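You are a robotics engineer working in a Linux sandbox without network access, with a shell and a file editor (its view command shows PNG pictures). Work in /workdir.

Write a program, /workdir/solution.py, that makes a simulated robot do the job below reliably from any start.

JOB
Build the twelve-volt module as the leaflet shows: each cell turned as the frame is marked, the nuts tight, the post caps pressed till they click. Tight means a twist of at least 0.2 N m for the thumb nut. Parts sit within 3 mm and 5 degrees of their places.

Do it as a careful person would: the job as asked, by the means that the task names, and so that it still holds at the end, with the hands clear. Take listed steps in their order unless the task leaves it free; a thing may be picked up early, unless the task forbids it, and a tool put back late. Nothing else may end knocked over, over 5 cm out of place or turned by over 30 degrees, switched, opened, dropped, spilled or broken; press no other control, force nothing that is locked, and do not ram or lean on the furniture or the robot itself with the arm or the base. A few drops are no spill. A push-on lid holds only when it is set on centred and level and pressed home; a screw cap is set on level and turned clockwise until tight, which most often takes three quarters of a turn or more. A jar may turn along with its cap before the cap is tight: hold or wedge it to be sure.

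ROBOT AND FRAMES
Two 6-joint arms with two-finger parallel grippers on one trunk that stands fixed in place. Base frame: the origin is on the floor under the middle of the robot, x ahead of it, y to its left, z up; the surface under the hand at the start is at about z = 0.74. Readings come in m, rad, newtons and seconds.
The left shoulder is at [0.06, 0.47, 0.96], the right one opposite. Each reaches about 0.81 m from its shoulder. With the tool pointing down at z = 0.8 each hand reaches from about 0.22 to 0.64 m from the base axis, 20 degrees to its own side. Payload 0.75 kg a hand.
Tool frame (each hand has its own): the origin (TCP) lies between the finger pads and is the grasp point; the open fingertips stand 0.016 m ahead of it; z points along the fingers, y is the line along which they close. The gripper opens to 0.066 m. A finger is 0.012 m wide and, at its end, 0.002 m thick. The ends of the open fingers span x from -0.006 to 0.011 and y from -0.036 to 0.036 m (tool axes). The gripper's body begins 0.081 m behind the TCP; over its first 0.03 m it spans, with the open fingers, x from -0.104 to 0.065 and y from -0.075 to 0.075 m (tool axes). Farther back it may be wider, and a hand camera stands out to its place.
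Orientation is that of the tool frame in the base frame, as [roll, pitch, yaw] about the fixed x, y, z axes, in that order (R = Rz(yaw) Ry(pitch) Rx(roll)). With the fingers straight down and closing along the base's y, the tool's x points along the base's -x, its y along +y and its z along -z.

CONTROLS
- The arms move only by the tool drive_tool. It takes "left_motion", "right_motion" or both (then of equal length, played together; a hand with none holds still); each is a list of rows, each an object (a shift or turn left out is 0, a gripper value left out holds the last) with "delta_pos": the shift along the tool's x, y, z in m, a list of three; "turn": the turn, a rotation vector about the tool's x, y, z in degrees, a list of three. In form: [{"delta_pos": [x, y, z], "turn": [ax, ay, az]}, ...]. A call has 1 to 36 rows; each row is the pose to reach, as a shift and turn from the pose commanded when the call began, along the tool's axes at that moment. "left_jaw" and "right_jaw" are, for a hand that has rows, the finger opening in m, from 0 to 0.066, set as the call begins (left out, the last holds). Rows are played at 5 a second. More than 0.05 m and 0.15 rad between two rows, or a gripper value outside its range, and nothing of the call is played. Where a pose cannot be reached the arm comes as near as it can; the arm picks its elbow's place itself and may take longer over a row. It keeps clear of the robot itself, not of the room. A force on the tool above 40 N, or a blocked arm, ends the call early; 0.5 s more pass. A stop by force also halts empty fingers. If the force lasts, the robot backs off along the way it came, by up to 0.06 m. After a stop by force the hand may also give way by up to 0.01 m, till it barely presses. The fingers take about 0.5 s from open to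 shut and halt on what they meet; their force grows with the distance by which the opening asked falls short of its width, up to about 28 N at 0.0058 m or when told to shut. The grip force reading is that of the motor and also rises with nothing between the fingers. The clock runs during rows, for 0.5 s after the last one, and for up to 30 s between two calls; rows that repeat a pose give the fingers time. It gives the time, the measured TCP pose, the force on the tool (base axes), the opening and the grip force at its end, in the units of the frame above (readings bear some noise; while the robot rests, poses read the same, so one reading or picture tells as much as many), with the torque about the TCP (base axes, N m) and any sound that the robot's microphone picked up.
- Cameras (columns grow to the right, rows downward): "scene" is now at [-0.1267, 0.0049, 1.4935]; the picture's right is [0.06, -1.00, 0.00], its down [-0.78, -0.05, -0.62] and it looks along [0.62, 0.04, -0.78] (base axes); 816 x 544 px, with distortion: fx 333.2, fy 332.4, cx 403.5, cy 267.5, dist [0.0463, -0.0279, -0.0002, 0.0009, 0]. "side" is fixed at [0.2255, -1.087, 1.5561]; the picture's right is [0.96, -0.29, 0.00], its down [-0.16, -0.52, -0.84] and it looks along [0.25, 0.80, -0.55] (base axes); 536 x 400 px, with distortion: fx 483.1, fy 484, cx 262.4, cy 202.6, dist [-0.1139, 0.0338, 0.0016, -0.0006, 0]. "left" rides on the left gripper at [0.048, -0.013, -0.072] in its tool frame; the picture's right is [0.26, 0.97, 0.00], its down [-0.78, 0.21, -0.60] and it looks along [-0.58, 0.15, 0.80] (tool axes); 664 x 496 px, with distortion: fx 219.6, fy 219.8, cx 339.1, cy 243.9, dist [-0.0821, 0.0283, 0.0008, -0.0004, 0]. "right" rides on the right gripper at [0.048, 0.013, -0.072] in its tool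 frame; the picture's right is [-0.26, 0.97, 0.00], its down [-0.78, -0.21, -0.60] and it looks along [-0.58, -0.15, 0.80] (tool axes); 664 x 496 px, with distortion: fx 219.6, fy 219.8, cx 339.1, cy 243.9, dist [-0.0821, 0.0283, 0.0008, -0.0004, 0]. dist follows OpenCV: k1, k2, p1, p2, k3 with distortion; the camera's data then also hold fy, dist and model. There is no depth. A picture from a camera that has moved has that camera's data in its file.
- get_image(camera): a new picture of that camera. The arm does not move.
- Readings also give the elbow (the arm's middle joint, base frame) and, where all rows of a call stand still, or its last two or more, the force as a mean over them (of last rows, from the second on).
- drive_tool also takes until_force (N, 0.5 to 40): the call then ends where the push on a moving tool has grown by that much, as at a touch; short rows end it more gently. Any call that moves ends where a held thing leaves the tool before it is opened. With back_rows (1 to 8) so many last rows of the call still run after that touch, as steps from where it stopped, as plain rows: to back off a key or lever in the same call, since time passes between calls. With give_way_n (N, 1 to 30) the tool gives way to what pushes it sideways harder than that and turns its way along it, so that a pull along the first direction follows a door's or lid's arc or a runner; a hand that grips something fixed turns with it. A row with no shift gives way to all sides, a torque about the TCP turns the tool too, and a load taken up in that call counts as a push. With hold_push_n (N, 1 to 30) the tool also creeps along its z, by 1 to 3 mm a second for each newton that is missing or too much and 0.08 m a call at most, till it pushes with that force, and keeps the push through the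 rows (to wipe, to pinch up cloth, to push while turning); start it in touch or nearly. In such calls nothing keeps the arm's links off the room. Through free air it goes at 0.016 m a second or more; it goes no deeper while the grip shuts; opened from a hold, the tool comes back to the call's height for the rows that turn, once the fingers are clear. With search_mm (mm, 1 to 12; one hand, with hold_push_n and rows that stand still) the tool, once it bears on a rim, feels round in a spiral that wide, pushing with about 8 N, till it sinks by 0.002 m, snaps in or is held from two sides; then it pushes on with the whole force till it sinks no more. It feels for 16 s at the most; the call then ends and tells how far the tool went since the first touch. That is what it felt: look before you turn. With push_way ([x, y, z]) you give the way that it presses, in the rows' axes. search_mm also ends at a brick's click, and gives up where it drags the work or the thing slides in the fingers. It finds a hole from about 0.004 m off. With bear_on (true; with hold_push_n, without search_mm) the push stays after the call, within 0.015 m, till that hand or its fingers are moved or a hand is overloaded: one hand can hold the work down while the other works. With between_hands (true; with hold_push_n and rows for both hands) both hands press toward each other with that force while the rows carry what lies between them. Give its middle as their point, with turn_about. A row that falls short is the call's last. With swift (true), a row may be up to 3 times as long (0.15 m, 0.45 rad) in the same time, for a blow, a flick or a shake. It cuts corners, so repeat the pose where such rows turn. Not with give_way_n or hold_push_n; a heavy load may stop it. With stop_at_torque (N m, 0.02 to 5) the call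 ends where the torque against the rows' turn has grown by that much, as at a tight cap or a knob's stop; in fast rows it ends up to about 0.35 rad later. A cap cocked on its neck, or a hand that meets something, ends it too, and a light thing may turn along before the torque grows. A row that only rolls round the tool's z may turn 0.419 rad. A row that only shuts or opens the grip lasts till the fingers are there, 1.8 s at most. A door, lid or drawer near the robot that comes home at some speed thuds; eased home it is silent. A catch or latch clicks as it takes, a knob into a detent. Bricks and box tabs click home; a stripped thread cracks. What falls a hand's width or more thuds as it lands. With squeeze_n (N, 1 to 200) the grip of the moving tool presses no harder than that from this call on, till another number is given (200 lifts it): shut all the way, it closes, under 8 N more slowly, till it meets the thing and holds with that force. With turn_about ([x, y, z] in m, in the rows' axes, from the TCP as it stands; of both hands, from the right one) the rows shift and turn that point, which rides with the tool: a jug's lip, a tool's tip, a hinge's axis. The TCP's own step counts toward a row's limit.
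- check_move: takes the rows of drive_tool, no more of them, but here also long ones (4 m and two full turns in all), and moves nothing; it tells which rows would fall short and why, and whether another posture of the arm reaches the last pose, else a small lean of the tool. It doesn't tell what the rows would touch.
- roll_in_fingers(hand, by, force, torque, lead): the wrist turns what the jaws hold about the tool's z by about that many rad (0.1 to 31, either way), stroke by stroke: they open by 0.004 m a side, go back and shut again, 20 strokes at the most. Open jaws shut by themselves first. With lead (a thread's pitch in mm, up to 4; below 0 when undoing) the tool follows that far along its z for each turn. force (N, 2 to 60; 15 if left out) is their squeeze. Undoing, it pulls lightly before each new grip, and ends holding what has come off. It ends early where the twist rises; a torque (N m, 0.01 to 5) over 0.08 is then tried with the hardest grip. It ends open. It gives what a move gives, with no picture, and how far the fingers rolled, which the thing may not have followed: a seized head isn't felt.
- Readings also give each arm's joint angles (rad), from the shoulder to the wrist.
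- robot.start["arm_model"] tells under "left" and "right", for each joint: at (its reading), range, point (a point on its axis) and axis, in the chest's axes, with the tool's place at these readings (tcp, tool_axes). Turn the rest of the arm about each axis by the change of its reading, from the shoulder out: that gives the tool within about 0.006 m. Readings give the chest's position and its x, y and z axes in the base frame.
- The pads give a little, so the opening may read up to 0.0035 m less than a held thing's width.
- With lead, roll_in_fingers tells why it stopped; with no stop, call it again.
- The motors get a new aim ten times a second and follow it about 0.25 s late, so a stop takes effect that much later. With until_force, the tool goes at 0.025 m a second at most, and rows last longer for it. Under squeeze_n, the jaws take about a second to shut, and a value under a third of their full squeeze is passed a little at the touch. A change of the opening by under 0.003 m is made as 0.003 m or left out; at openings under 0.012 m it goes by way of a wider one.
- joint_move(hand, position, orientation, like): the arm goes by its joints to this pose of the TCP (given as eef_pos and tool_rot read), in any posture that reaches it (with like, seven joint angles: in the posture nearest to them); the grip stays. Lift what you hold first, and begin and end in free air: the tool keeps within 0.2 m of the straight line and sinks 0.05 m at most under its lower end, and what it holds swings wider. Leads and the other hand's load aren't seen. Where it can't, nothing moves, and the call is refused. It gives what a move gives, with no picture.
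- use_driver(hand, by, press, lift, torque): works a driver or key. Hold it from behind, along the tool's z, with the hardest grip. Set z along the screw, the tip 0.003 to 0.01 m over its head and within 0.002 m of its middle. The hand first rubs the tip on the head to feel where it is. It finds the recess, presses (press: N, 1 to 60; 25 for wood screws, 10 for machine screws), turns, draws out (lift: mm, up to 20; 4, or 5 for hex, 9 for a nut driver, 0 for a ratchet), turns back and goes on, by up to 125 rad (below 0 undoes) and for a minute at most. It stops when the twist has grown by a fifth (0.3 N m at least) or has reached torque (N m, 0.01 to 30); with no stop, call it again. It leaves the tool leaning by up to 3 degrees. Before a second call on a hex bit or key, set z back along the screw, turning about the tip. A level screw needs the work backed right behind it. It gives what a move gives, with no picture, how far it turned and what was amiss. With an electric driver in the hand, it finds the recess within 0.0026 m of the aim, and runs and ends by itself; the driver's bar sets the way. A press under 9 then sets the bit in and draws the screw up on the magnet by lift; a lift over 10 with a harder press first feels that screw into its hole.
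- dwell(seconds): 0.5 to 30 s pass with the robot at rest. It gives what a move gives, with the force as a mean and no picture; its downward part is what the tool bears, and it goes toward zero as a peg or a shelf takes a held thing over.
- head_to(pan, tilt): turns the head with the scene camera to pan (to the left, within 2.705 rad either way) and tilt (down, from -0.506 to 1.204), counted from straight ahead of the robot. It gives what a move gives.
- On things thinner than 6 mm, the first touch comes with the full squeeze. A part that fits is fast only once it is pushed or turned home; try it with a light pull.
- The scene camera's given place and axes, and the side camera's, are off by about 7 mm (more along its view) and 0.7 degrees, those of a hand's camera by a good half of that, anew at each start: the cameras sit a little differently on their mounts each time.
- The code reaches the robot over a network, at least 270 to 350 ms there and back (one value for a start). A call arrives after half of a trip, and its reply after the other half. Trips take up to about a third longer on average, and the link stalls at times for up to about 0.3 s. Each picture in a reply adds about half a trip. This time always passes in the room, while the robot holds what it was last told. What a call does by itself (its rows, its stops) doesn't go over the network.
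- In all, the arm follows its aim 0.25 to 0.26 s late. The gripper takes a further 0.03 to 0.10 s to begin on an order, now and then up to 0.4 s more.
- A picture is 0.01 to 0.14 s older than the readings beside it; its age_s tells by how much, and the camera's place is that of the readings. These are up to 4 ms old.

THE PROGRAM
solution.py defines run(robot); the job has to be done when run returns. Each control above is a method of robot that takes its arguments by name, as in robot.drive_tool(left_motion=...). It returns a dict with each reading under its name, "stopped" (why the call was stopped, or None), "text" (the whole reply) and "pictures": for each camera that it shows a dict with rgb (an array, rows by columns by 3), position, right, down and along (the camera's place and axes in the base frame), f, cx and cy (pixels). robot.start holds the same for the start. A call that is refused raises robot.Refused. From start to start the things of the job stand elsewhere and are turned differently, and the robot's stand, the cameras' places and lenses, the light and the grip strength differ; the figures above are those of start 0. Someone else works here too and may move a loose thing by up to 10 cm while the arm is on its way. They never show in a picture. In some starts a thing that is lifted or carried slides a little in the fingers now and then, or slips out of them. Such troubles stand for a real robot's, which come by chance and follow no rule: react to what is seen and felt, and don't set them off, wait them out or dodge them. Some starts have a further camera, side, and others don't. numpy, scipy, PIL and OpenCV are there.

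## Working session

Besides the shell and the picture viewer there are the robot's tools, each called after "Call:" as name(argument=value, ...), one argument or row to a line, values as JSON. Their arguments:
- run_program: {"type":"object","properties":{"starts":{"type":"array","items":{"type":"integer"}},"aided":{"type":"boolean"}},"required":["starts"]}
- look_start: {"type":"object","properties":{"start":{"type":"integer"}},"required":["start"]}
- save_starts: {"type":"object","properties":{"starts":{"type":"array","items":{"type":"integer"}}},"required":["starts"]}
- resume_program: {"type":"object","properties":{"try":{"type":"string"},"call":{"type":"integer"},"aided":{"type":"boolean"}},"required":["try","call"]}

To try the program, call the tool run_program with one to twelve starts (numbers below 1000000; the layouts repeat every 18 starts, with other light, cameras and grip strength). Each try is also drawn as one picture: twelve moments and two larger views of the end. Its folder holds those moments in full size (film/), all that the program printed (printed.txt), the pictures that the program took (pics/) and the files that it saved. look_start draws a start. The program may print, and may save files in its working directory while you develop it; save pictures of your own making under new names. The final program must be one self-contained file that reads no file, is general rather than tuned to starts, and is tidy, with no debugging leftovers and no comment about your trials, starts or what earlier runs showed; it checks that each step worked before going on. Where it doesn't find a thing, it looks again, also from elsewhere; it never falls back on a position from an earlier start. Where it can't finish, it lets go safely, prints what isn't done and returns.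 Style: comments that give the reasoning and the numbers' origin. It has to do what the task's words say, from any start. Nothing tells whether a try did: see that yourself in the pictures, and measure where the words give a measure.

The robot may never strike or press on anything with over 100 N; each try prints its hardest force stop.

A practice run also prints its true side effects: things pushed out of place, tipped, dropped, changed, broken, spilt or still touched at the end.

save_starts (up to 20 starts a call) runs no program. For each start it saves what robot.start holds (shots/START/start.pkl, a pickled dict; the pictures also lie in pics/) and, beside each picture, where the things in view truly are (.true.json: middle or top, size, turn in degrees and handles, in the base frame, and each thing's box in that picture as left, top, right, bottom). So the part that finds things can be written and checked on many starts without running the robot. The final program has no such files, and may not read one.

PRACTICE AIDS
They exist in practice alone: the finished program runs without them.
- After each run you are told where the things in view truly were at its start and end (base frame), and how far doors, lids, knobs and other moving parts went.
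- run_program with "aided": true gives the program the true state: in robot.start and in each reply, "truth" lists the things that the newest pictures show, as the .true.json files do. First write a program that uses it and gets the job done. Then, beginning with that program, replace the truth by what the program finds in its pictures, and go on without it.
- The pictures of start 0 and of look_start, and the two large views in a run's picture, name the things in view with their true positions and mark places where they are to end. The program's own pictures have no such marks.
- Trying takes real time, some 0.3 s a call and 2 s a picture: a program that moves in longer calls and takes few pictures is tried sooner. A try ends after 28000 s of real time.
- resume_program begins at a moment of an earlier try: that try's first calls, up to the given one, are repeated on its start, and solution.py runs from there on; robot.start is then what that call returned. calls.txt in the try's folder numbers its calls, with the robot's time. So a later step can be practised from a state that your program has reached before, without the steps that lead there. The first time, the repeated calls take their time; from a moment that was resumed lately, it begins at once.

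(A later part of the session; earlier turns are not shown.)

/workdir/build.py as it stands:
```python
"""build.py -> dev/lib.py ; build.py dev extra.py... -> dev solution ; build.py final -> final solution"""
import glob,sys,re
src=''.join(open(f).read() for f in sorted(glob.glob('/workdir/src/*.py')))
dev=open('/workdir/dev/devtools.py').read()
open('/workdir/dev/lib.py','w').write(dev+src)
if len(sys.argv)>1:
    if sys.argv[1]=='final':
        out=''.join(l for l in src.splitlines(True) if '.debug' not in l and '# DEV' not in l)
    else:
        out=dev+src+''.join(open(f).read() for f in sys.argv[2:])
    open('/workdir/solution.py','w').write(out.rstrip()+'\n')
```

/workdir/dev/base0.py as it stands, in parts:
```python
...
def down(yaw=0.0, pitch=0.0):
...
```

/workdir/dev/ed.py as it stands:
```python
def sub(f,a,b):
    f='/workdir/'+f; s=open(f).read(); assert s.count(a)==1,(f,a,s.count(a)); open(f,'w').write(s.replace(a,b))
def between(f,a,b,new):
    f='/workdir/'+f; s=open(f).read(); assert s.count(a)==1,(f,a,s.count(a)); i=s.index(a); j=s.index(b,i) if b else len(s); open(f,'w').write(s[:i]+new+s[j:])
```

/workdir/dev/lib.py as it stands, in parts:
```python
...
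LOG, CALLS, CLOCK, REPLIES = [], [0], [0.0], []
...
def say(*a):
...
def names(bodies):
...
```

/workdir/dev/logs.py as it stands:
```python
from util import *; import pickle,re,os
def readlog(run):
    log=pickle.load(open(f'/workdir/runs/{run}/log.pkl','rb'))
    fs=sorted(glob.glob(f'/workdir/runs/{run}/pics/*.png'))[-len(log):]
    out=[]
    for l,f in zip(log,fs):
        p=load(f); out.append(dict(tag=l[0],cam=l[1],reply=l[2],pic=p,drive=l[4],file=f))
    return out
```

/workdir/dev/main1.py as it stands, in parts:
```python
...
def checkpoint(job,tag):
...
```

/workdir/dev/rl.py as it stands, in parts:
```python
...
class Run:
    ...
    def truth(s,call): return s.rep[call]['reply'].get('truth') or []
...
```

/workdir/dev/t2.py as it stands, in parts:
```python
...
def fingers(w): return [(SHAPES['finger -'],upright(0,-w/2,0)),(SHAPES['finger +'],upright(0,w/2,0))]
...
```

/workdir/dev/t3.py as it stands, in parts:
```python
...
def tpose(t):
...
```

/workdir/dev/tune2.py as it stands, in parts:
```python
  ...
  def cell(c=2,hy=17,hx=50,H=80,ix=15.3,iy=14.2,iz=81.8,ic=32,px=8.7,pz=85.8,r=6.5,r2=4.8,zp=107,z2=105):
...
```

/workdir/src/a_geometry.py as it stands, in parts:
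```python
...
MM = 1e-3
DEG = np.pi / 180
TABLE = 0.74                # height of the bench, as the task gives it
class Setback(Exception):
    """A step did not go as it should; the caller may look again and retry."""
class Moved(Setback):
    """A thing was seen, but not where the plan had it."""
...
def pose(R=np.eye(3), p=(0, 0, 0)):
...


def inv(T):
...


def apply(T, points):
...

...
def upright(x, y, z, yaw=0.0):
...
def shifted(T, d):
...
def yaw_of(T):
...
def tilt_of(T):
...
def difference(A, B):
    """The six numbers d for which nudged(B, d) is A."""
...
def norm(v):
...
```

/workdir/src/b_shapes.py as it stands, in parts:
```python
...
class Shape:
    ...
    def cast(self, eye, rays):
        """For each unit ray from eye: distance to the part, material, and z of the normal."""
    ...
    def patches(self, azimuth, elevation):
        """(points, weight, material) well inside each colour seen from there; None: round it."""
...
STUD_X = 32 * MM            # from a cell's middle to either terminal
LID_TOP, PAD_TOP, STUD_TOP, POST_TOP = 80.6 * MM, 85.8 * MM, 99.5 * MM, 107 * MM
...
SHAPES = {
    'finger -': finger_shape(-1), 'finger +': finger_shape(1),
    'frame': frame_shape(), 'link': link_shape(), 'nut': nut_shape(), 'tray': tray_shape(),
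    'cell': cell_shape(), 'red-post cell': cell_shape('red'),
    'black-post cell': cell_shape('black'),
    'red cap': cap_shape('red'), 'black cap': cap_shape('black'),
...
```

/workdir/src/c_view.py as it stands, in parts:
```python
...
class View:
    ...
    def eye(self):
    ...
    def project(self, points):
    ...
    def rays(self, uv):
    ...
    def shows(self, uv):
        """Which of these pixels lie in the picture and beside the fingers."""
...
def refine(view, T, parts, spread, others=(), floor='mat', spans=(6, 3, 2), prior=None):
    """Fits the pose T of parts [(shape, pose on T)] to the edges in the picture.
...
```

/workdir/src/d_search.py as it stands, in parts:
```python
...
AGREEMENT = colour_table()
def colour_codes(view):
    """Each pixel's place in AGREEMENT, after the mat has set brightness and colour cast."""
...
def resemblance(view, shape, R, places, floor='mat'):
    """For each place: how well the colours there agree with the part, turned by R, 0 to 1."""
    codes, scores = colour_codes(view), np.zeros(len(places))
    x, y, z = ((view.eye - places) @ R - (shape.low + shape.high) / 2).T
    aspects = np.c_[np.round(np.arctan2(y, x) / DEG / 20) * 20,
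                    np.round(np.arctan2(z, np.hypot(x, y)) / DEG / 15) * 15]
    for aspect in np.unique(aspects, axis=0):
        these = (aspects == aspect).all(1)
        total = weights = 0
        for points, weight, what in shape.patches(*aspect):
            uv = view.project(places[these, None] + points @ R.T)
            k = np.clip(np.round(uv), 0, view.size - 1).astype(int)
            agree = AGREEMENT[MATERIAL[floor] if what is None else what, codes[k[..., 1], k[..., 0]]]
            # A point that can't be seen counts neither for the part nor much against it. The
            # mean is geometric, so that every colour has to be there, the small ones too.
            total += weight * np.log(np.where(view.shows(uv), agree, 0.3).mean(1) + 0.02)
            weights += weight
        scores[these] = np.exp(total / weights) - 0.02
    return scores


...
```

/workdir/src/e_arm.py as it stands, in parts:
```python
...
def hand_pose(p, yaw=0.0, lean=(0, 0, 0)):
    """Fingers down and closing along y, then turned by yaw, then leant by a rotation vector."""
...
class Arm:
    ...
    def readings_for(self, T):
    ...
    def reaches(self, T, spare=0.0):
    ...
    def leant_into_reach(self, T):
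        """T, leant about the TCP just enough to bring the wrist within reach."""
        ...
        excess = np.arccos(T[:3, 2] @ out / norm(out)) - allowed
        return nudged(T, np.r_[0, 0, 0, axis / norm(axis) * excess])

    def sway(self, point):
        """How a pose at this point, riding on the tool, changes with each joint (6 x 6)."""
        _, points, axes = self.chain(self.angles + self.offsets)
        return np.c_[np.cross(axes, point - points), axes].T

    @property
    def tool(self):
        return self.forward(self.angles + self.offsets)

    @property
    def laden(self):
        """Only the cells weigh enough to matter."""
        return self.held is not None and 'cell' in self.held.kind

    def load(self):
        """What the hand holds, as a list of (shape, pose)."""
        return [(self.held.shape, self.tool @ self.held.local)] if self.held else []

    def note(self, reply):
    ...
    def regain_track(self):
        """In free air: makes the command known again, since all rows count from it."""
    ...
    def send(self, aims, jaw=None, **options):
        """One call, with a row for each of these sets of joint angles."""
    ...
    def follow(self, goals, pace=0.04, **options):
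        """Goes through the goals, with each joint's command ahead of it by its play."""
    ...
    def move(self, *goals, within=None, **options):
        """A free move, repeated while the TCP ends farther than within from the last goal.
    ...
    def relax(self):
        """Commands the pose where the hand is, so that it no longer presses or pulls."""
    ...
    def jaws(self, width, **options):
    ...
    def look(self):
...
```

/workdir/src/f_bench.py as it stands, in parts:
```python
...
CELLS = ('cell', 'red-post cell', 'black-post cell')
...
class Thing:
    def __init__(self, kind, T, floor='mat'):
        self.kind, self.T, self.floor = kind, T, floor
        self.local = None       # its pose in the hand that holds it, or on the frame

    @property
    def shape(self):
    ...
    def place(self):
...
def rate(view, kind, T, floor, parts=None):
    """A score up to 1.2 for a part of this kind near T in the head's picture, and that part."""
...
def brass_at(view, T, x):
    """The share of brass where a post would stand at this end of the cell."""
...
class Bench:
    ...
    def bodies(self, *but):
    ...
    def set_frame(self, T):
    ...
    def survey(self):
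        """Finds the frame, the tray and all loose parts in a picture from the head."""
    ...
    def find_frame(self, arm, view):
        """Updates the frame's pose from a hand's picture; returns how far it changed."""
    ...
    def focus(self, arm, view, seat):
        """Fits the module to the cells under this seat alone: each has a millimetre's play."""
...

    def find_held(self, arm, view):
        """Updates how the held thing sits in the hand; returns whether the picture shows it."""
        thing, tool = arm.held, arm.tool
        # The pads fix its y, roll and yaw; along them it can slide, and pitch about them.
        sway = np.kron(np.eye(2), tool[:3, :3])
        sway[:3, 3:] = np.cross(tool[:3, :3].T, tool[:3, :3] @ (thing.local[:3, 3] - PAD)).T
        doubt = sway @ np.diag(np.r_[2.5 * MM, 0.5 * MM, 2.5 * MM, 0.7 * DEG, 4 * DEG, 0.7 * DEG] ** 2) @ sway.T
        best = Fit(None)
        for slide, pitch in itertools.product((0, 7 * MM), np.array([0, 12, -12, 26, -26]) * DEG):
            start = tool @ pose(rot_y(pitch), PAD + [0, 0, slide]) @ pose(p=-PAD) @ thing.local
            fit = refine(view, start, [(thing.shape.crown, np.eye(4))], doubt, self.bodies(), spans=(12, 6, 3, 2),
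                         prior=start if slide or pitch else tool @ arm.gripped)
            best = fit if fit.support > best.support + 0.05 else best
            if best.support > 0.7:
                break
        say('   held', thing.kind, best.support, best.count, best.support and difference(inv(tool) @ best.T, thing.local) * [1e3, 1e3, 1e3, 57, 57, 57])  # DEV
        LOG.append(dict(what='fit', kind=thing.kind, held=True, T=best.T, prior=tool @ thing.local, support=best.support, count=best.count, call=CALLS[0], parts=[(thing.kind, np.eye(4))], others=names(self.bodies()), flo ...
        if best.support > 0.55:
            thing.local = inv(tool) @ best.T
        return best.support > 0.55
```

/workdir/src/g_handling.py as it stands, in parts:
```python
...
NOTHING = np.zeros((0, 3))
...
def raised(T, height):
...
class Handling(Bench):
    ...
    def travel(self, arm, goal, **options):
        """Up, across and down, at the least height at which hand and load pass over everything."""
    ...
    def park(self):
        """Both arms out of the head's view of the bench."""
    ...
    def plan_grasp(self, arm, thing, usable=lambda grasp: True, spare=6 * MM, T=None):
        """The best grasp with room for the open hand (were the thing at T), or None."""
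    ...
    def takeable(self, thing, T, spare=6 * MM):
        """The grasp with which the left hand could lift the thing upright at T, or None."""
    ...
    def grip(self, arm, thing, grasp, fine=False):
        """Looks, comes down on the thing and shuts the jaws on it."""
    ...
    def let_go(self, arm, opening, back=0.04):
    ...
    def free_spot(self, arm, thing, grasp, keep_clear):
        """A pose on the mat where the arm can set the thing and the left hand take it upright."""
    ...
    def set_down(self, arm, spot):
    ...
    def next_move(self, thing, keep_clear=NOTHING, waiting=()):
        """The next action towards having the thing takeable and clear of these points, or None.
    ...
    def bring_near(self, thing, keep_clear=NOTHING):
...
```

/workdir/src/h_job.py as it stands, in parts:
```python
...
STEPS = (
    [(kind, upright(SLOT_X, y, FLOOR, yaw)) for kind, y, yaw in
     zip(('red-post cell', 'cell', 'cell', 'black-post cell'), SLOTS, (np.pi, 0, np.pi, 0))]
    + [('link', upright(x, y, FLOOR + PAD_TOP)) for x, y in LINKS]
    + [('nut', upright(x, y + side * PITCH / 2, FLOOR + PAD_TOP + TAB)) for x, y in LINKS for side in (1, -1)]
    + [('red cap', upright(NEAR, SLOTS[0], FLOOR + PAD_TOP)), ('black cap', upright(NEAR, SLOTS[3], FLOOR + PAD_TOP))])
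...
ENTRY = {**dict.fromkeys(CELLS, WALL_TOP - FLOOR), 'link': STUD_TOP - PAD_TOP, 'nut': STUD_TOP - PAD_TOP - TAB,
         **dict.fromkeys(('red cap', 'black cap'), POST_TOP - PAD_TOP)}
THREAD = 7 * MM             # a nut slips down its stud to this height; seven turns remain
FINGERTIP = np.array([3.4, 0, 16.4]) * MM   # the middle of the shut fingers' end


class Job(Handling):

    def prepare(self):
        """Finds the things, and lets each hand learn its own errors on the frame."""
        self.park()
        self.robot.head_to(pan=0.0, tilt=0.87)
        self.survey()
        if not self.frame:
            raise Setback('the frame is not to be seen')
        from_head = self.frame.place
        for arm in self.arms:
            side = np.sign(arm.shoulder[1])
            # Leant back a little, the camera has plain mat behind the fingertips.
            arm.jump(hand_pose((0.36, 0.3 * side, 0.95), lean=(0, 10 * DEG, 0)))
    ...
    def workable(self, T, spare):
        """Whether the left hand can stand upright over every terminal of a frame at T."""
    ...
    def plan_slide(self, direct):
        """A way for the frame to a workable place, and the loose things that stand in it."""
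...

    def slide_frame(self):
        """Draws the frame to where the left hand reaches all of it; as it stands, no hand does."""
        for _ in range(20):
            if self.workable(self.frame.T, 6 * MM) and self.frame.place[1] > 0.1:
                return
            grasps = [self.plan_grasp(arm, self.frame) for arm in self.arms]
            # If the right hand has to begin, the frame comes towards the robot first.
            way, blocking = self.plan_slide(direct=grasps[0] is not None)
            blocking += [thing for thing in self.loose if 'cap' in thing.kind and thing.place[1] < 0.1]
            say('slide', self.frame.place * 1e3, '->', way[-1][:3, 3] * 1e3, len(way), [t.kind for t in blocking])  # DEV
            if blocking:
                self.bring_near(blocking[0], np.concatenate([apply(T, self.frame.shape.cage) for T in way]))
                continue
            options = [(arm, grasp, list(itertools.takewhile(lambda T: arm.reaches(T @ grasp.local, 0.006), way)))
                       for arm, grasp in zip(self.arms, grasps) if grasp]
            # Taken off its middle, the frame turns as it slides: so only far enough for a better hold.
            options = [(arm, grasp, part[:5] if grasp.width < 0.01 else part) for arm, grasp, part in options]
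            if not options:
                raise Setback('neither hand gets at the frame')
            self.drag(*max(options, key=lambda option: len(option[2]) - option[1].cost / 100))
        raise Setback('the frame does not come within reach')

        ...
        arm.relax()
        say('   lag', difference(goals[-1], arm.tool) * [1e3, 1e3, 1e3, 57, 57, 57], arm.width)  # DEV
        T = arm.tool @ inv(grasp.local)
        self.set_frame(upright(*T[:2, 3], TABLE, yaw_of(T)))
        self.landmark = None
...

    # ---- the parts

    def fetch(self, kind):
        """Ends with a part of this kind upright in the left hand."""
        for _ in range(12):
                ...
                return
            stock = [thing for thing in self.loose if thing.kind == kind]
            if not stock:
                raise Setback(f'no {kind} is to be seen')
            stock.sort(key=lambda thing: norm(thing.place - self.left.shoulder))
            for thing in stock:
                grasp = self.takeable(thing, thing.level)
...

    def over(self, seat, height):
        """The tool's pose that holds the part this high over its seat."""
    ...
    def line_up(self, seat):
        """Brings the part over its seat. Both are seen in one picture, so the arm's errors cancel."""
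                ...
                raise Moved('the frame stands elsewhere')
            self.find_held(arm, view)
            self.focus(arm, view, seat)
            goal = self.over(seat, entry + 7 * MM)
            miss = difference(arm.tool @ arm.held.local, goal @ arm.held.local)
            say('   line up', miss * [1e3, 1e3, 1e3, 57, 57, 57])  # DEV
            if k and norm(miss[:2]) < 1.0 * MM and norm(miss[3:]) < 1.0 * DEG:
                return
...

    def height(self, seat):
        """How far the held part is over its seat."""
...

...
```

```bash
cd /workdir/dev; python3 - <<'E'
from ed import *
H='src/h_job.py'
between(H,"    def slide_frame(self):","    # ---- the parts",'''    def hemmed_in(self, goal):
        """The cells that a hand gets at now, but no longer with the frame at this goal."""
        def gettable(cell):
            return self.takeable(cell, cell.level) or self.next_move(cell)

        here = self.frame.T
        # The frame may overshoot its goal by a centimetre or two.
        self.set_frame(shifted(goal, [0.012, 0.015, 0]))
        cells = [thing for thing in self.loose if thing.kind in CELLS and not gettable(thing)]
        self.set_frame(here)
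        return [cell for cell in cells if gettable(cell)]

    def slide_frame(self):
        """Draws the frame to where the left hand reaches all of it; as it stands, no hand does."""
        for _ in range(24):
            if self.workable(self.frame.T, 6 * MM) and self.frame.place[1] > 0.1:
                return
            grasps = [self.plan_grasp(arm, self.frame) for arm in self.arms]
            # If the right hand has to begin, the frame comes towards the robot first.
            way, blocking = self.plan_slide(direct=grasps[0] is not None)
            blocking += [thing for thing in self.loose if 'cap' in thing.kind and thing.place[1] < 0.1]
            blocking = blocking or self.hemmed_in(way[-1])
            say('slide', self.frame.place * 1e3, '->', way[-1][:3, 3] * 1e3, len(way), [t.kind for t in blocking])  # DEV
            if blocking:
                self.bring_near(blocking[0], np.concatenate([apply(T, self.frame.shape.cage) for T in way]))
                continue
            options = [(arm, grasp, list(itertools.takewhile(lambda T: arm.reaches(T @ grasp.local, 0.006), way)))
                       for arm, grasp in zip(self.arms, grasps) if grasp]
            # Taken off its middle, the frame turns as it slides: so only far enough for a better hold.
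            options = [(arm, grasp, part[:5] if grasp.width < 0.01 else part) for arm, grasp, part in options]
            if not options:
                raise Setback('neither hand gets at the frame')
            self.drag(*max(options, key=lambda option: len(option[2]) - option[1].cost / 100))
        raise Setback('the frame does not come within reach')

    def drag(self, arm, grasp, way):
        say('drag', arm.name, grasp.cost, way[-1][:3, 3] * 1e3)  # DEV
        self.grip(arm, self.frame, grasp)
        goals = [T @ grasp.local for T in way[2::2] + way[-1:]]
        stopped = arm.follow(goals, pace=0.012)['stopped']
        # The soft joints trail by some centimetres under the 15 to 20 N that it takes. The
        # second pull starts from the strained arm, so it needs less than that on top.
        beyond = shifted(goals[-1], (goals[-1] - arm.tool)[:3, 3] * [0.6, 0.6, 0])
        say('   lag', difference(goals[-1], arm.tool) * [1e3, 1e3, 1e3, 57, 57, 57], arm.width)  # DEV
        if not stopped and arm.reaches(beyond):
            arm.follow([beyond], pace=0.012)
        arm.relax()
        say('   lag', difference(goals[-1], arm.tool) * [1e3, 1e3, 1e3, 57, 57, 57], arm.width)  # DEV
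        T = arm.tool @ inv(grasp.local)
        self.set_frame(upright(*T[:2, 3], TABLE, yaw_of(T)))
        self.landmark = None
        self.let_go(arm, grasp.opening, 0.08)
        self.find_frame(arm, arm.look())

''')
sub(H,"""            stock = [thing for thing in self.loose if thing.kind == kind]
            if not stock:
                raise Setback(f'no {kind} is to be seen')
            stock.sort(key=lambda thing: norm(thing.place - self.left.shoulder))
""","""            self.look_for(kind)
            stock = sorted(self.stock(kind), key=lambda thing: norm(thing.place - self.left.shoulder))
""")
sub(H,"""            self.find_held(arm, view)
            self.focus(arm, view, seat)
""","""            if not self.find_held(arm, view):
                raise Setback(f'the {arm.held.kind} does not show in the hand')
            self.focus(arm, view, seat)
""")
sub(H,"norm(miss[:2]) < 1.0 * MM and norm(miss[3:]) < 1.0 * DEG","norm(miss[:2]) < 1.6 * MM and norm(miss[3:]) < 1.2 * DEG")
between(H,"    def height(self, seat):",None,'''    def on_seat(self, seat):
        """The held part's pose, counted from its seat."""
        return inv(self.frame.T @ seat) @ self.left.tool @ self.left.held.local

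    def lower(self, seat):
        """Lowers the part into or onto what guides it, and on until it bears."""
        arm, kind = self.left, self.left.held.kind
        entry, rest = ENTRY[kind], THREAD * (kind == 'nut')
        # No more than 7 mm past the rim at first: blocked there, the arm presses with some 10 N.
        reply = arm.follow([self.over(seat, entry - 7 * MM)], pace=0.007)
        say('   in', self.on_seat(seat)[2, 3] * 1e3, reply['left_force'], arm.width)  # DEV
        if self.on_seat(seat)[2, 3] > entry - 3.3 * MM and not reply['stopped']:
            arm.send([arm.aim] * 2, hold_push_n=8, search_mm=6)
            say('   searched', self.on_seat(seat)[2, 3] * 1e3)  # DEV
        if self.on_seat(seat)[2, 3] < entry - 3.3 * MM and kind != 'nut':
            reply = arm.follow([raised(arm.tool, -self.on_seat(seat)[2, 3] - 4 * MM)], pace=0.008)
            say('   down', self.on_seat(seat)[2, 3] * 1e3, reply['left_force'], arm.width)  # DEV
        # One that has slipped out may well have dropped into place: the inspection tells.
        if arm.holding:
            # It may have slid or tipped in the fingers instead of going down.
            self.find_held(arm, arm.look())
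            T = self.on_seat(seat)
            say('   seated', kind, T[:3, 3] * 1e3, tilt_of(T) / DEG)  # DEV
            if T[2, 3] > rest + min(5 * MM, 0.6 * (entry - rest)) or tilt_of(T) > 7 * DEG:
                raise Moved(f'the {kind} does not go down on its seat')

    def fit(self, kind, seat):
        """Sets a part on its seat and lets go of it."""
        arm = self.left
        if not self.workable(self.frame.T, 0):
            self.put_away(arm)
        if not arm.held:
            self.slide_frame()
        self.fetch(kind)
        self.line_up(seat)
        checkpoint(self, 'lined')  # DEV
        arm.clicked = False
        self.lower(seat)
        thing, arm.held = arm.held, None
        thing.local, thing.T, self.landmark = seat, self.frame.T @ seat, None
        self.fitted.append(thing)
        if arm.adrift or kind in CELLS:
            arm.relax()
        self.let_go(arm, arm.grasp.width + 5.5 * MM)

    def inspect(self, thing, highest):
        """Checks from up to three sides that the part is in place, at most this high over its seat."""
        arm, seen = self.left, False
        for yaw in np.array([-90, -45, -125]) * DEG:
            station = self.frame.T @ hand_pose(thing.local[:3, 3] + [0, 0, thing.shape.high[2] + 0.045], yaw)
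            if yaw != -90 * DEG or norm((station - arm.tool)[:3, 3]) > 0.04:
                self.travel(arm, arm.leant_into_reach(station), jaw=0.05)
            view = arm.look()
            self.find_frame(arm, view)
            fit = self.find_fitted(arm, view, thing)
            off = difference(fit.T, thing.T)
            say('   inspect', thing.kind, fit.support, fit.count, off * [1e3, 1e3, 1e3, 57, 57, 57])  # DEV
            seen |= fit.support > 0.55
            # The task's limits: 3 mm and 5 degrees.
            if fit.support > 0.55 and off[2] < highest and norm(off[:2]) < 3 * MM and norm(off[3:]) < 5 * DEG:
                return
        if not seen:
            self.fitted.remove(thing)
        raise Setback(f'the {thing.kind} is not in its place')

    # ---- nuts and caps

    def round_nut(self, nut, roll, tips):
        """The tool's pose with this roll, and with the fingertips this high over the nut's seat."""
        square = nut.T @ hand_pose((0, 0, tips + FINGERTIP[2]), -np.pi / 2)
        # The nut comes 2 mm nearer to the pads' middle than the TCP is, or it rolls out under torque.
        return square @ upright(0, 0, 0, roll - self.left.readings_for(square)[5]) @ upright(-2 * MM, 0, 0)

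    def regrip(self, nut, roll, tips):
        """Opens, turns back to this roll, and sets the fingertips this high round the nut."""
        arm, goal = self.left, self.round_nut(nut, roll, tips)
        if arm.adrift:
            arm.relax()
        if arm.roll(roll, jaw=ROUND_NUT)['stopped']:
            raise Setback('the open fingers met something beside the nut')
        arm.regain_track()
        say('   regrip', (arm.tool - goal)[:3, 3] * 1e3)  # DEV
        if norm((goal - arm.tool)[:3, 3]) > 1.8 * MM:
            arm.move(goal, within=1.5 * MM, pace=0.01)
            arm.relax()
        if norm((goal - arm.tool)[:3, 3]) > 2.5 * MM:
            raise Setback('the hand does not settle round the nut')

    def twist(self, nut, roll, **options):
        """Turns the nut until the wrist has this roll; returns the torque, and whether that ended it."""
        arm = self.left
        before = arm.angles[5]
        reply = arm.roll(roll, **options)
        say('   turn', arm.angles[5], reply['left_moment'][2], arm.width, reply['left_gripper_force'])  # DEV
        if not 0.021 < arm.width < 0.026 or 'torque' not in (reply['stopped'] or 'torque'):
            raise Setback('the fingers lost the nut')
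        nut.turned += arm.angles[5] - before
        return reply['left_moment'][2], bool(reply['stopped'])

    def tighten(self, nut):
        """Runs a nut down stroke by stroke, and twists it until the wrist's torque shows it tight."""
        arm = self.left
        middle = arm.readings_for(nut.T @ hand_pose((0, 0, 0.03), -np.pi / 2))[5]
        self.travel(arm, self.round_nut(nut, middle, 0.032), jaw=ROUND_NUT)
        # The torque reading holds the joint's own friction, some 0.06 N m; free strokes show it.
        roll, running = middle, [0.06]
        # For the first four turns the knob stands so high that the fingertips can pass over the
        # link's sleeve, 12.5 mm above the seat. A light grip, some 12 N, does for these.
        while nut.turned < 3.2 * 2 * np.pi:
            self.regrip(nut, roll, 15.5 * MM)
            running.append(self.twist(nut, 2.8, jaw=0.0215)[0])
            roll = -2.8
        # From then on they have to stay beside the sleeve: 0.6 rad to either side.
        for _ in range(44):
            self.regrip(nut, middle - 0.6, 10 * MM)
            torque, stopped = self.twist(nut, middle + 0.6, step=0.25, jaw=0, stop_at_torque=0.2)
            if not stopped:
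                running.append(torque)
                continue
            # The 0.2 N m that are asked, and twice the reading's noise on top. Small steps,
            # since the knob's ribs let the torque rise and fall.
            self.regrip(nut, middle - 0.6, 10 * MM)
            arm.jaws(0)
            while arm.aim[5] < middle + 0.3:
                if self.twist(nut, arm.aim[5] + 0.06)[0] - np.median(running) > 0.26:
                    say('   tight', np.median(running), len(running), nut.turned)  # DEV
                    return self.let_go(arm, arm.width + 5.5 * MM)
        raise Setback('the nut does not come tight')

    def press(self, cap):
        """Presses on the cap with shut fingers, harder and harder until it has clicked."""
        arm = self.left
        top = cap.T @ hand_pose((0, 0, cap.shape.high[2]), -np.pi / 2) @ pose(p=-FINGERTIP)
        self.travel(arm, raised(top, 0.014), jaw=0, within=1.5 * MM)
        arm.follow([raised(top, 2 * MM)], pace=0.006)
        for force in (14, 22, 30):
            reply = arm.send([arm.aim] * 18, hold_push_n=force)
            say('   press', force, reply['left_force'], difference(arm.tool, top)[:3] * 1e3)  # DEV
            if arm.clicked:
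                return self.travel(arm, raised(top, 0.035), jaw=0.035)
        raise Setback(f'the {cap.kind} does not click')

    # ---- all of it

    def step(self, number):
        """One step of the leaflet, taken up wherever an earlier attempt left it."""
        kind, seat = STEPS[number]
        if len(self.fitted) == number:
            self.fit(kind, seat)
        thing = self.fitted[number]
        fasten = self.tighten if kind == 'nut' else self.press if 'cap' in kind else None
        if fasten:
            self.inspect(thing, THREAD + 4.5 * MM)
            before = thing.place
            fasten(thing)
        self.inspect(thing, 4.5 * MM)
        # A finger that has shoved the whole module feels much like a tight nut.
        if fasten and norm((thing.place - before)[:2]) > 5 * MM:
            raise Moved('the module has shifted under the hand')

    def put_away(self, arm):
        """Stands what the hand holds on the mat: on a handy spot, or else where it came from."""
        if arm.holding:
            spot = self.free_spot(arm, arm.held, arm.grasp, NOTHING)
            self.set_down(arm, arm.held.level if spot is None else spot)
        arm.held = None

    def withdraw(self):
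        """Empties the hands and takes them out of the way."""
        for arm in self.arms:
            self.put_away(arm)
            if arm.tool[2, 3] < 0.92:
                arm.relax()
                self.let_go(arm, arm.width + 5 * MM, 0.05)
        self.park()

    def attempt(self, action, *details):
        """Tries an action until it works, ten times at most, finding all things anew in between."""
        setback = None
        for count in range(10):
            try:
                # What was merely moved has just been seen in its new place.
                if setback and (self.right.held or count % 3 == 0 or not isinstance(setback, Moved)):
                    self.withdraw()
                    self.survey()
                return action(*details)
            except (Setback, self.robot.Refused, np.linalg.LinAlgError) as trouble:
                say('SETBACK', repr(trouble))  # DEV
                checkpoint(self, 'setback')  # DEV
                setback = trouble
        raise Setback(str(setback))

    def build(self):
        """Does the job, or as much of it as it can, and ends with the hands empty and clear."""
        try:
            if not self.done: self.attempt(self.prepare)  # DEV
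            # FINAL self.attempt(self.prepare)
            while self.done < len(STEPS):
                self.attempt(self.step, self.done)
                self.done += 1
                checkpoint(self, 'step')  # DEV
            print('The module is built.')
        except Setback as trouble:
            print(f'Not done, since {trouble}:', ', '.join(kind for kind, _ in STEPS[self.done:]))
        try:
            self.withdraw()
        except (Setback, self.robot.Refused) as trouble:
            print(f'The hands are not clear, since {trouble}.')


def run(robot):
    Job(robot).build()
''')
sub(H,"""FINGERTIP =""","""ROUND_NUT = 0.037           # the jaws' opening that clears a nut's knob by 6 mm a side
FINGERTIP =""")
sub(H,"""class Job(Handling):

""","""class Job(Handling):
    \"\"\"The leaflet's steps, each with its check.\"\"\"

    done = 0

""")
sub('src/f_bench.py',"""        self.local = None       # its pose in the hand that holds it, or on the frame
""","""        self.local = None       # its pose in the hand that holds it, or on the frame
        self.turned = 0.0       # how far a nut has been run down, in rad
""")
sub('src/e_arm.py',"""    def load(self):""","""    @property
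    def holding(self):
        \"\"\"Whether the thing that it took is still between the fingers.\"\"\"
        return self.held is not None and abs(self.width - self.grasp.width) < 6 * MM

    def load(self):""")
sub('src/f_bench.py',"""    def find_held(self, arm, view):""","""    def find_fitted(self, arm, view, thing):
        \"\"\"The best fit of a part on its seat, or up to a nut's thread above it.\"\"\"
        self.focus(arm, view, thing.local)
        spread = np.r_[MM, MM, 3 * MM, np.full(3, 1.5 * DEG)]
        fits = [refine(view, shifted(thing.T, [0, 0, lift]), [(thing.shape, np.eye(4))], spread, self.bodies(thing))
                for lift in (0, 4 * MM, 8 * MM)]
        best = max(fits, key=lambda fit: fit.support)
        LOG.append(dict(what='fit', kind=thing.kind, T=best.T, prior=thing.T, support=best.support, count=best.count, call=CALLS[0], parts=[(thing.kind, np.eye(4))], others=names(self.bodies(thing)), floor='mat'))  # DEV
        return best

    def find_held(self, arm, view):""")
sub('build.py',"    if sys.argv[1]=='final':\n        out=''.join(l for l in","    if sys.argv[1]=='final':\n        out=''.join(l.replace('# FINAL ','') for l in")
E
cat > an13.py <<'E'
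"""inspect with three starts: present parts, and the next (absent) part in the same picture"""
from rl import *
import re,sys,collections
D=collections.defaultdict(list)
spread = np.r_[MM, MM, 3 * MM, np.full(3, 1.5 * DEG)]
def best(v,kind,T,others):
    fits=[refine(v,shifted(T,[0,0,l]),[(SHAPES[kind],np.eye(4))],spread,others) for l in(0,4*MM,8*MM)]
    f=max(fits,key=lambda f:f.support); return [f.support,f.count,*difference(f.T,T)[:3]*1e3,norm(difference(f.T,T)[3:])/DEG]
for d in sorted(glob.glob(f'/workdir/runs/{sys.argv[1]}*'),key=lambda d:int(d.split('start')[-1])):
    n=d.split('/')[-1]; r=Run(n); L=open(d+'/say.txt').read().split('\n')
    for l in L:
        m=re.match(r'\[ *(\d+) +[\d.]+\] +(.*)',l)
        if m and m.group(2).startswith('inspect'):
            c=int(m.group(1)); f=[f for f in r.fits(c) if f['kind']!='frame'][-1]; v=r.view(c)
            others=[(SHAPES[k],T) for k,T in f['others']]
            D[f['kind'].split()[-1]].append(best(v,f['kind'],f['prior'],others))
            F=f['others'][0][1]; k=[i for i,(kind,seat) in enumerate(STEPS) if kind==f['kind'] and norm((F@seat-f['prior'])[:3,3])<.005][0]
            if k+1<len(STEPS):
                kind,seat=STEPS[k+1]; D['absent '+kind.split()[-1]].append(best(v,kind,F@seat,others+[(SHAPES[f['kind']],f['prior'])]))
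np.set_printoptions(precision=2)
for k,v in D.items(): print(k,len(v)); print(np.percentile(v,[0,50,90,100],axis=0).round(2))
E
cd ..; python3 build.py; cd dev; python3 an13.py 023
```

```text
cell 40
[[  0.81 154.    -0.91  -0.99  -0.2    0.06]
 [  0.88 161.    -0.12   0.01   0.04   0.38]
 [  0.95 168.     0.94   0.44   0.22   0.69]
 [  0.98 177.     1.53   0.67   0.35   0.93]]
absent cell 30
[[  0.13  89.    -1.62  -1.33  -8.19   0.38]
 [  0.23  97.5   -0.49   0.3    6.89   2.26]
 [  0.32 112.2    1.74   1.38  11.5    3.21]
 [  0.43 123.     2.62   2.29  12.82   3.86]]
absent link 30
[[ 0.    0.   -0.6  -1.31 -2.61  0.51]
 [ 0.76 25.    0.11 -0.53 -0.4   1.09]
 [ 1.   47.3   1.38  4.4   7.84  9.47]
 [ 1.   60.    1.88  6.03  8.03 12.35]]
link 30
[[ 0.78 84.   -1.05 -1.7   0.21  0.16]
 [ 0.86 89.    0.75 -0.6   1.52  0.67]
 [ 0.91 96.    1.25  0.29  2.66  1.13]
 [ 0.95 99.    1.6   0.45  3.42  1.67]]
absent nut 55
[[ 0.    0.   -3.51 -1.86 -7.68  0.  ]
 [ 0.27 19.    0.    0.    0.    0.81]
 [ 0.52 41.    1.32  0.85  7.53  2.39]
 [ 0.65 54.    1.97  2.64  9.08  3.83]]
nut 53
[[ 0.68 35.   -1.01 -1.36 -0.86  0.04]
 [ 0.81 43.   -0.03 -0.06  1.28  0.82]
 [ 0.87 50.    0.42  0.5   2.99  1.59]
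 [ 0.9  52.    0.71  0.97  3.53  2.66]]
absent cap 24
[[ 0.    0.   -3.9  -1.35 -3.04  0.  ]
 [ 0.    0.    0.    0.    0.    0.44]
 [ 0.42 71.    0.    0.13  2.44  4.56]
 [ 0.6  74.    4.91  0.7   3.41  6.29]]
cap 32
[[ 0.7  32.   -0.75 -1.17 -2.16  0.28]
 [ 0.88 60.5  -0.06  0.01  1.33  0.7 ]
 [ 0.92 75.    0.29  0.47  4.01  1.3 ]
 [ 0.94 76.    0.43  0.93  4.62  2.01]]
```

```bash
cd /workdir/dev; python3 - <<'E'
from ed import *
sub('src/d_search.py',"""        for points, weight, what in shape.patches(*aspect):
            uv""","""        for points, weight, what in shape.patches(*aspect):
            if what is None and floor is None:
                continue
            uv""")
sub('src/d_search.py','''    """For each place: how well the colours there agree with the part, turned by R, 0 to 1."""''','''    """For each place: how well the colours there agree with the part, turned by R, 0 to 1.

    The floor's colour is expected round the part, unless floor is None.
    """''')
sub('dev/an13.py',"return [f.support,f.count,","return [f.support,f.count,resemblance(v,SHAPES[kind],f.T[:3,:3],f.T[None,:3,3],None)[0],")
sub('dev/an13.py',"            if k+1<len(STEPS):","            if k+1<len(STEPS) and v.shows(v.project(apply(F@STEPS[k+1][1],[0,0,.012])[None]))[0]:")
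E
cd ..; python3 build.py; cd dev; python3 an13.py 023
```

```text
cell 40
[[  0.81 154.     0.38  -0.91  -0.99  -0.2    0.06]
 [  0.88 161.     0.69  -0.12   0.01   0.04   0.38]
 [  0.95 168.     0.85   0.94   0.44   0.22   0.69]
 [  0.98 177.     0.87   1.53   0.67   0.35   0.93]]
absent cell 30
[[  0.13  89.     0.13  -1.62  -1.33  -8.19   0.38]
 [  0.23  97.5    0.18  -0.49   0.3    6.89   2.26]
 [  0.32 112.2    0.23   1.74   1.38  11.5    3.21]
 [  0.43 123.     0.29   2.62   2.29  12.82   3.86]]
absent link 7
[[ 0.26 39.    0.03 -0.11  1.64  2.53  1.07]
 [ 0.45 47.    0.1   0.79  4.34  6.79  9.33]
 [ 0.56 56.4   0.13  1.56  5.5   7.91 11.79]
 [ 0.57 60.    0.14  1.88  6.03  8.03 12.35]]
link 30
[[ 0.78 84.    0.52 -1.05 -1.7   0.21  0.16]
 [ 0.86 89.    0.72  0.75 -0.6   1.52  0.67]
 [ 0.91 96.    0.79  1.25  0.29  2.66  1.13]
 [ 0.95 99.    0.8   1.6   0.45  3.42  1.67]]
nut 53
[[ 0.68 35.    0.42 -1.01 -1.36 -0.86  0.04]
 [ 0.81 43.    0.59 -0.03 -0.06  1.28  0.82]
 [ 0.87 50.    0.68  0.42  0.5   2.99  1.59]
 [ 0.9  52.    0.78  0.71  0.97  3.53  2.66]]
absent nut 26
[[ 0.2  19.    0.03 -3.51 -1.86 -6.64  0.25]
 [ 0.34 37.5   0.08 -0.22 -0.26  1.35  1.38]
 [ 0.49 43.    0.21  1.6   1.08  7.9   2.6 ]
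 [ 0.54 54.    0.27  1.97  2.64  9.08  3.83]]
cap 32
[[ 0.7  32.    0.61 -0.75 -1.17 -2.16  0.28]
 [ 0.88 60.5   0.83 -0.06  0.01  1.33  0.7 ]
 [ 0.92 75.    0.9   0.29  0.47  4.01  1.3 ]
 [ 0.94 76.    0.92  0.43  0.93  4.62  2.01]]
absent cap 9
[[ 0.32 35.    0.06 -3.58 -1.35  0.85  1.16]
 [ 0.35 68.    0.1  -2.37 -0.87  2.14  2.48]
 [ 0.46 73.2   0.16  4.02  0.44  2.98  4.14]
 [ 0.6  74.    0.17  4.91  0.7   3.41  5.72]]
```

```bash
cd /workdir/dev; cat > an14.py <<'E'
"""brass in hand views of loose cells"""
from rl import *
import sys,collections
D=collections.defaultdict(list)
def brass(view,T,x):
    axis = apply(T, [(x, 0, z) for z in np.linspace(PAD_TOP + 2 * MM, POST_TOP - 4 * MM, 6)])
    return view.shows(view.project(axis)).mean(), brass_at(view,T,x)
for d in sorted(glob.glob(f'/workdir/runs/{sys.argv[1]}*'),key=lambda d:int(d.split('start')[-1])):
    n=d.split('/')[-1]; r=Run(n)
    for f in r.log:
        if f['what']=='fit' and 'cell' in f['kind'] and not f.get('held') and f['T'][2,3]<.745 and f['support']>.6:
            v=r.view(f['call'])
            for x,k in((STUD_X,'red-post cell'),(-STUD_X,'black-post cell')):
                D[f['kind']==k].append((*brass(v,f['T'],x),int(n.split('start')[-1]),f['call']))
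np.set_printoptions(precision=2)
for k,v in D.items():
    v=np.array(v); print(k,len(v),(v[:,0]<.9).sum()); w=v[v[:,0]>.9]; print(np.percentile(w[:,1],[0,5,50,95,100])); print(w[np.argsort(w[:,1])][:5] if k else w[np.argsort(w[:,1])][-5:]); print(v[v[:,0]<.9][:8])
E
python3 an14.py 023
```

```text
False 285 1
[0.   0.   0.01 0.04 0.59]
[[  1.     0.05  11.   192.  ]
 [  1.     0.06   7.   202.  ]
 [  1.     0.06   7.   107.  ]
 [  1.     0.06   7.   204.  ]
 [  1.     0.59   3.    90.  ]]
[[ 0.33  0.    3.   82.  ]]
True 93 0
[0.01 0.07 0.43 0.78 0.86]
[[  1.     0.01  10.   233.  ]
 [  1.     0.02  10.   235.  ]
 [  1.     0.06   1.    91.  ]
 [  1.     0.06   7.   118.  ]
 [  1.     0.07   7.   153.  ]]
[]
```

```bash
cd /workdir/dev; cat v3.py | head -30; python3 v3.py 3x330 023_start1:91 023_start7:118 023_start7:153 023_start3:90 023_start3:82 023_start3:84
```

```text
"""v3.py COLSxSIZE run:call[:kind]... : overlay of the logged fit itself"""
from rl import *; from viz import *
import sys
def B(l): return [(SHAPES[k],T) for k,T in l]
ims=[]
for a in sys.argv[2:]:
    n,c,*o=a.split(':'); r=Run(n); c=int(c); v=r.view(c); fs=[]
    for f in r.fits(c):
        if o and o[0] not in f['kind']: continue
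        g=refine(v,f['T'],B(f['parts']),[1e-6]*6,B(f['others']),f['floor'],spans=(2,)); fs.append(g); print(a,f['kind'],'%.2f %.2f'%(f['support'],g.support),g.count)
    ims.append(overlay(v,fs,s=int(sys.argv[1].split('x')[1]),pad=25))
cv2.imwrite('/tmp/v.png',tile(ims,int(sys.argv[1].split('x')[0])))
023_start1:91 red-post cell 0.95 0.94 162
023_start7:118 red-post cell 0.99 0.99 161
023_start7:153 red-post cell 0.96 0.96 161
023_start3:90 red-post cell 0.84 0.84 97
023_start3:82 red-post cell 0.73 0.73 92
023_start3:84 red-post cell 0.66 0.67 220
```

View /tmp/v.png

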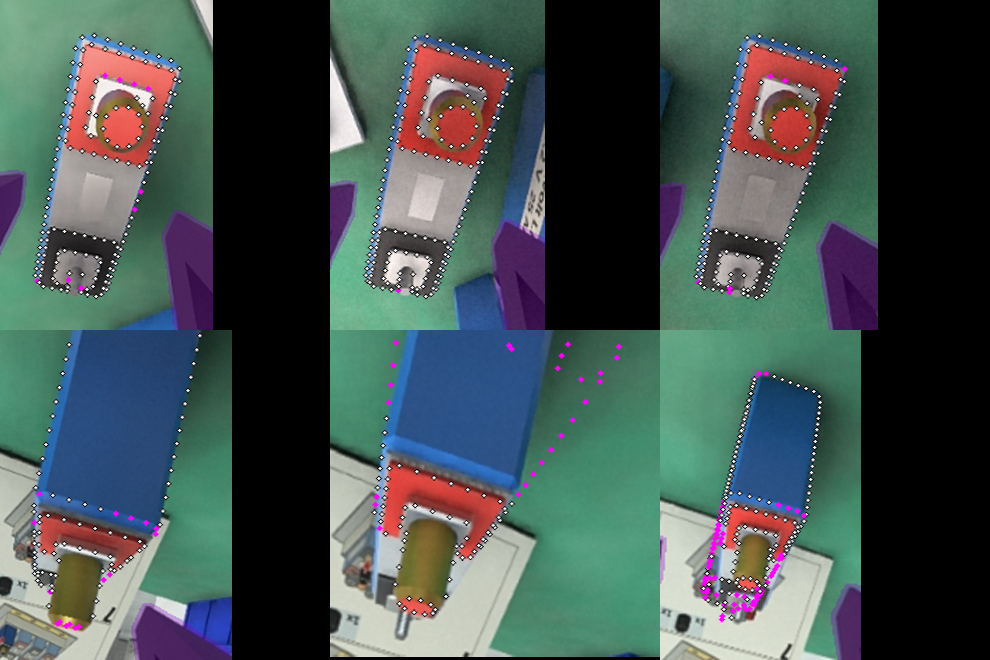

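```bash
cd /workdir/dev; sed -n 1,25p t3.py | cut -c1-200; cat > an14.py <<'E'
"""kind of cell by ray cast colours"""
from rl import *
from t3 import tpose,truth
import sys,collections
D=collections.defaultdict(list)
def scores(view,T):
    points=[(x+r*np.cos(a),r*np.sin(a),z) for x in(-STUD_X,STUD_X) for a in np.arange(8)*np.pi/4 for r in (5.5*MM,) for z in np.linspace(PAD_TOP+2*MM,POST_TOP-2*MM,5)]
    uv=view.project(apply(T,points)); uv=np.round(uv[view.shows(uv)]); u,v=np.int32(uv).T
    return np.array([AGREEMENT[cast([(SHAPES[k],T)],view.eye,view.rays(uv))[1],colour_codes(view)[v,u]].sum()/len(points) for k in CELLS])
for d in sorted(glob.glob(f'/workdir/runs/{sys.argv[1]}*'),key=lambda d:int(d.split('start')[-1])):
    n=d.split('/')[-1]; r=Run(n)
    for f in r.log:
        if f['what']=='fit' and 'cell' in f['kind'] and not f.get('held') and f['T'][2,3]<.745 and f['support']>.6:
            s=scores(r.view(f['call']),f['T']); i=CELLS.index(f['kind'])
            D['hand',f['kind']].append((s[i]-np.delete(s,i).max(),*s,int(n.split('start')[-1]),f['call']))
    for l in r.log:
        if l['what']=='scene':
            v=r.view(l['call'])
            for t in r.truth(l['call']):
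                if 'cell' in t['name'] and t['tilt']<3 and t['centre'][2]<.797:
                    kind,T=tpose(t); sp=spot(v,SHAPES['cell'],T[:3,3]*[1,1,0]+[0,0,TABLE],.03,count=2)
                    if not sp: continue
                    sc,th=max((rate(v,'cell',T,'mat') for _,T in sp),key=lambda p:p[0])
                    s=scores(v,th.T); i=CELLS.index(kind); D['head',kind].append((s[i]-np.delete(s,i).max(),*s,int(n.split('start')[-1]),l['call']))
np.set_printoptions(precision=2)
for k,v in D.items():
    v=np.array(v); print(k,len(v),np.percentile(v[:,0],[0,5,50,100])); print(v[np.argsort(v[:,0])][:4])
E
python3 an14.py 023
```

```text
from logs import *; from lib import *; from viz import *; import time
KIND={'module frame':'frame','red-post cell':'red-post cell','two-stud cell':'cell','black-post cell':'black-post cell','sleeved copper link':'link','thumb nut':'nut','red post cap':'red cap','black p
def tpose(t):
    k=KIND[t['name']]; y=t['yaw']+(90 if k in('frame','link') else -90)
    return k,upright(*t['centre'][:2],t['foot_top_z'][0],y*DEG)
if __name__=='__main__':
  for s in (1,2,3,5,8,13):
    v=View(readlog(f'007_start{s}')[0]['pic']); T=[tpose(t) for t in truth(s)]; print('start',s)
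    for k,n in (('frame',1),('cell',4),('link',3),('nut',6),('red cap',1),('black cap',1)):
        t0=time.time(); b=spot(v,SHAPES[k],np.array([.5,0,.74]),1,count=n+2,floor='tray' if k=='nut' else 'mat'); o=''
        for sc,P in b:
            d,y=min((norm(P[:2,3]-Q[:2,3]),wrap(yaw_of(P)-yaw_of(Q),SHAPES[k].period or 1e-9)) for kk,Q in T if k in kk)
            o+=' %.2f(%d,%d)'%(sc,d*1e3,y/DEG)
        print('  %-9s %.2fs'%(k,time.time()-t0),o)
('hand', 'cell') 96 [0.14 0.18 0.31 0.42]
[[  0.14   0.58   0.44   0.16  10.   124.  ]
 [  0.15   0.58   0.43   0.17   7.   194.  ]
 [  0.15   0.59   0.44   0.19  10.   122.  ]
 [  0.17   0.6    0.43   0.21   7.   192.  ]]
('hand', 'red-post cell') 57 [-0.26  0.23  0.29  0.41]
[[ -0.26   0.73   0.47   0.31  10.   233.  ]
 [ -0.23   0.68   0.46   0.3   10.   235.  ]
 [  0.21   0.11   0.32   0.05  10.   156.  ]
 [  0.23   0.46   0.69   0.09   9.   104.  ]]
('hand', 'black-post cell') 36 [0.2  0.2  0.25 0.3 ]
[[  0.2    0.44   0.03   0.64   8.   244.  ]
 [  0.2    0.43   0.06   0.63   4.   165.  ]
 [  0.21   0.45   0.03   0.65  12.   154.  ]
 [  0.21   0.41   0.03   0.62   8.   288.  ]]
('head', 'red-post cell') 24 [0.1  0.21 0.29 0.32]
[[  0.1    0.43   0.53   0.06   8.     4.  ]
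 [  0.21   0.24   0.45   0.03   6.     4.  ]
 [  0.24   0.22   0.46   0.01  12.     4.  ]
 [  0.25   0.38   0.63   0.03   7.   137.  ]]
('head', 'cell') 50 [0.09 0.1  0.22 0.3 ]
[[  0.09   0.51   0.42   0.12   6.     4.  ]
 [  0.1    0.49   0.39   0.12  10.     4.  ]
 [  0.1    0.55   0.44   0.13   7.   137.  ]
 [  0.1    0.53   0.43   0.13   7.     4.  ]]
('head', 'black-post cell') 26 [0.06 0.09 0.18 0.24]
[[  0.06   0.3    0.05   0.36   7.     4.  ]
 [  0.09   0.28   0.04   0.37   7.    91.  ]
 [  0.09   0.16   0.04   0.25   7.   137.  ]
 [  0.11   0.3    0.06   0.41  10.   231.  ]]
```

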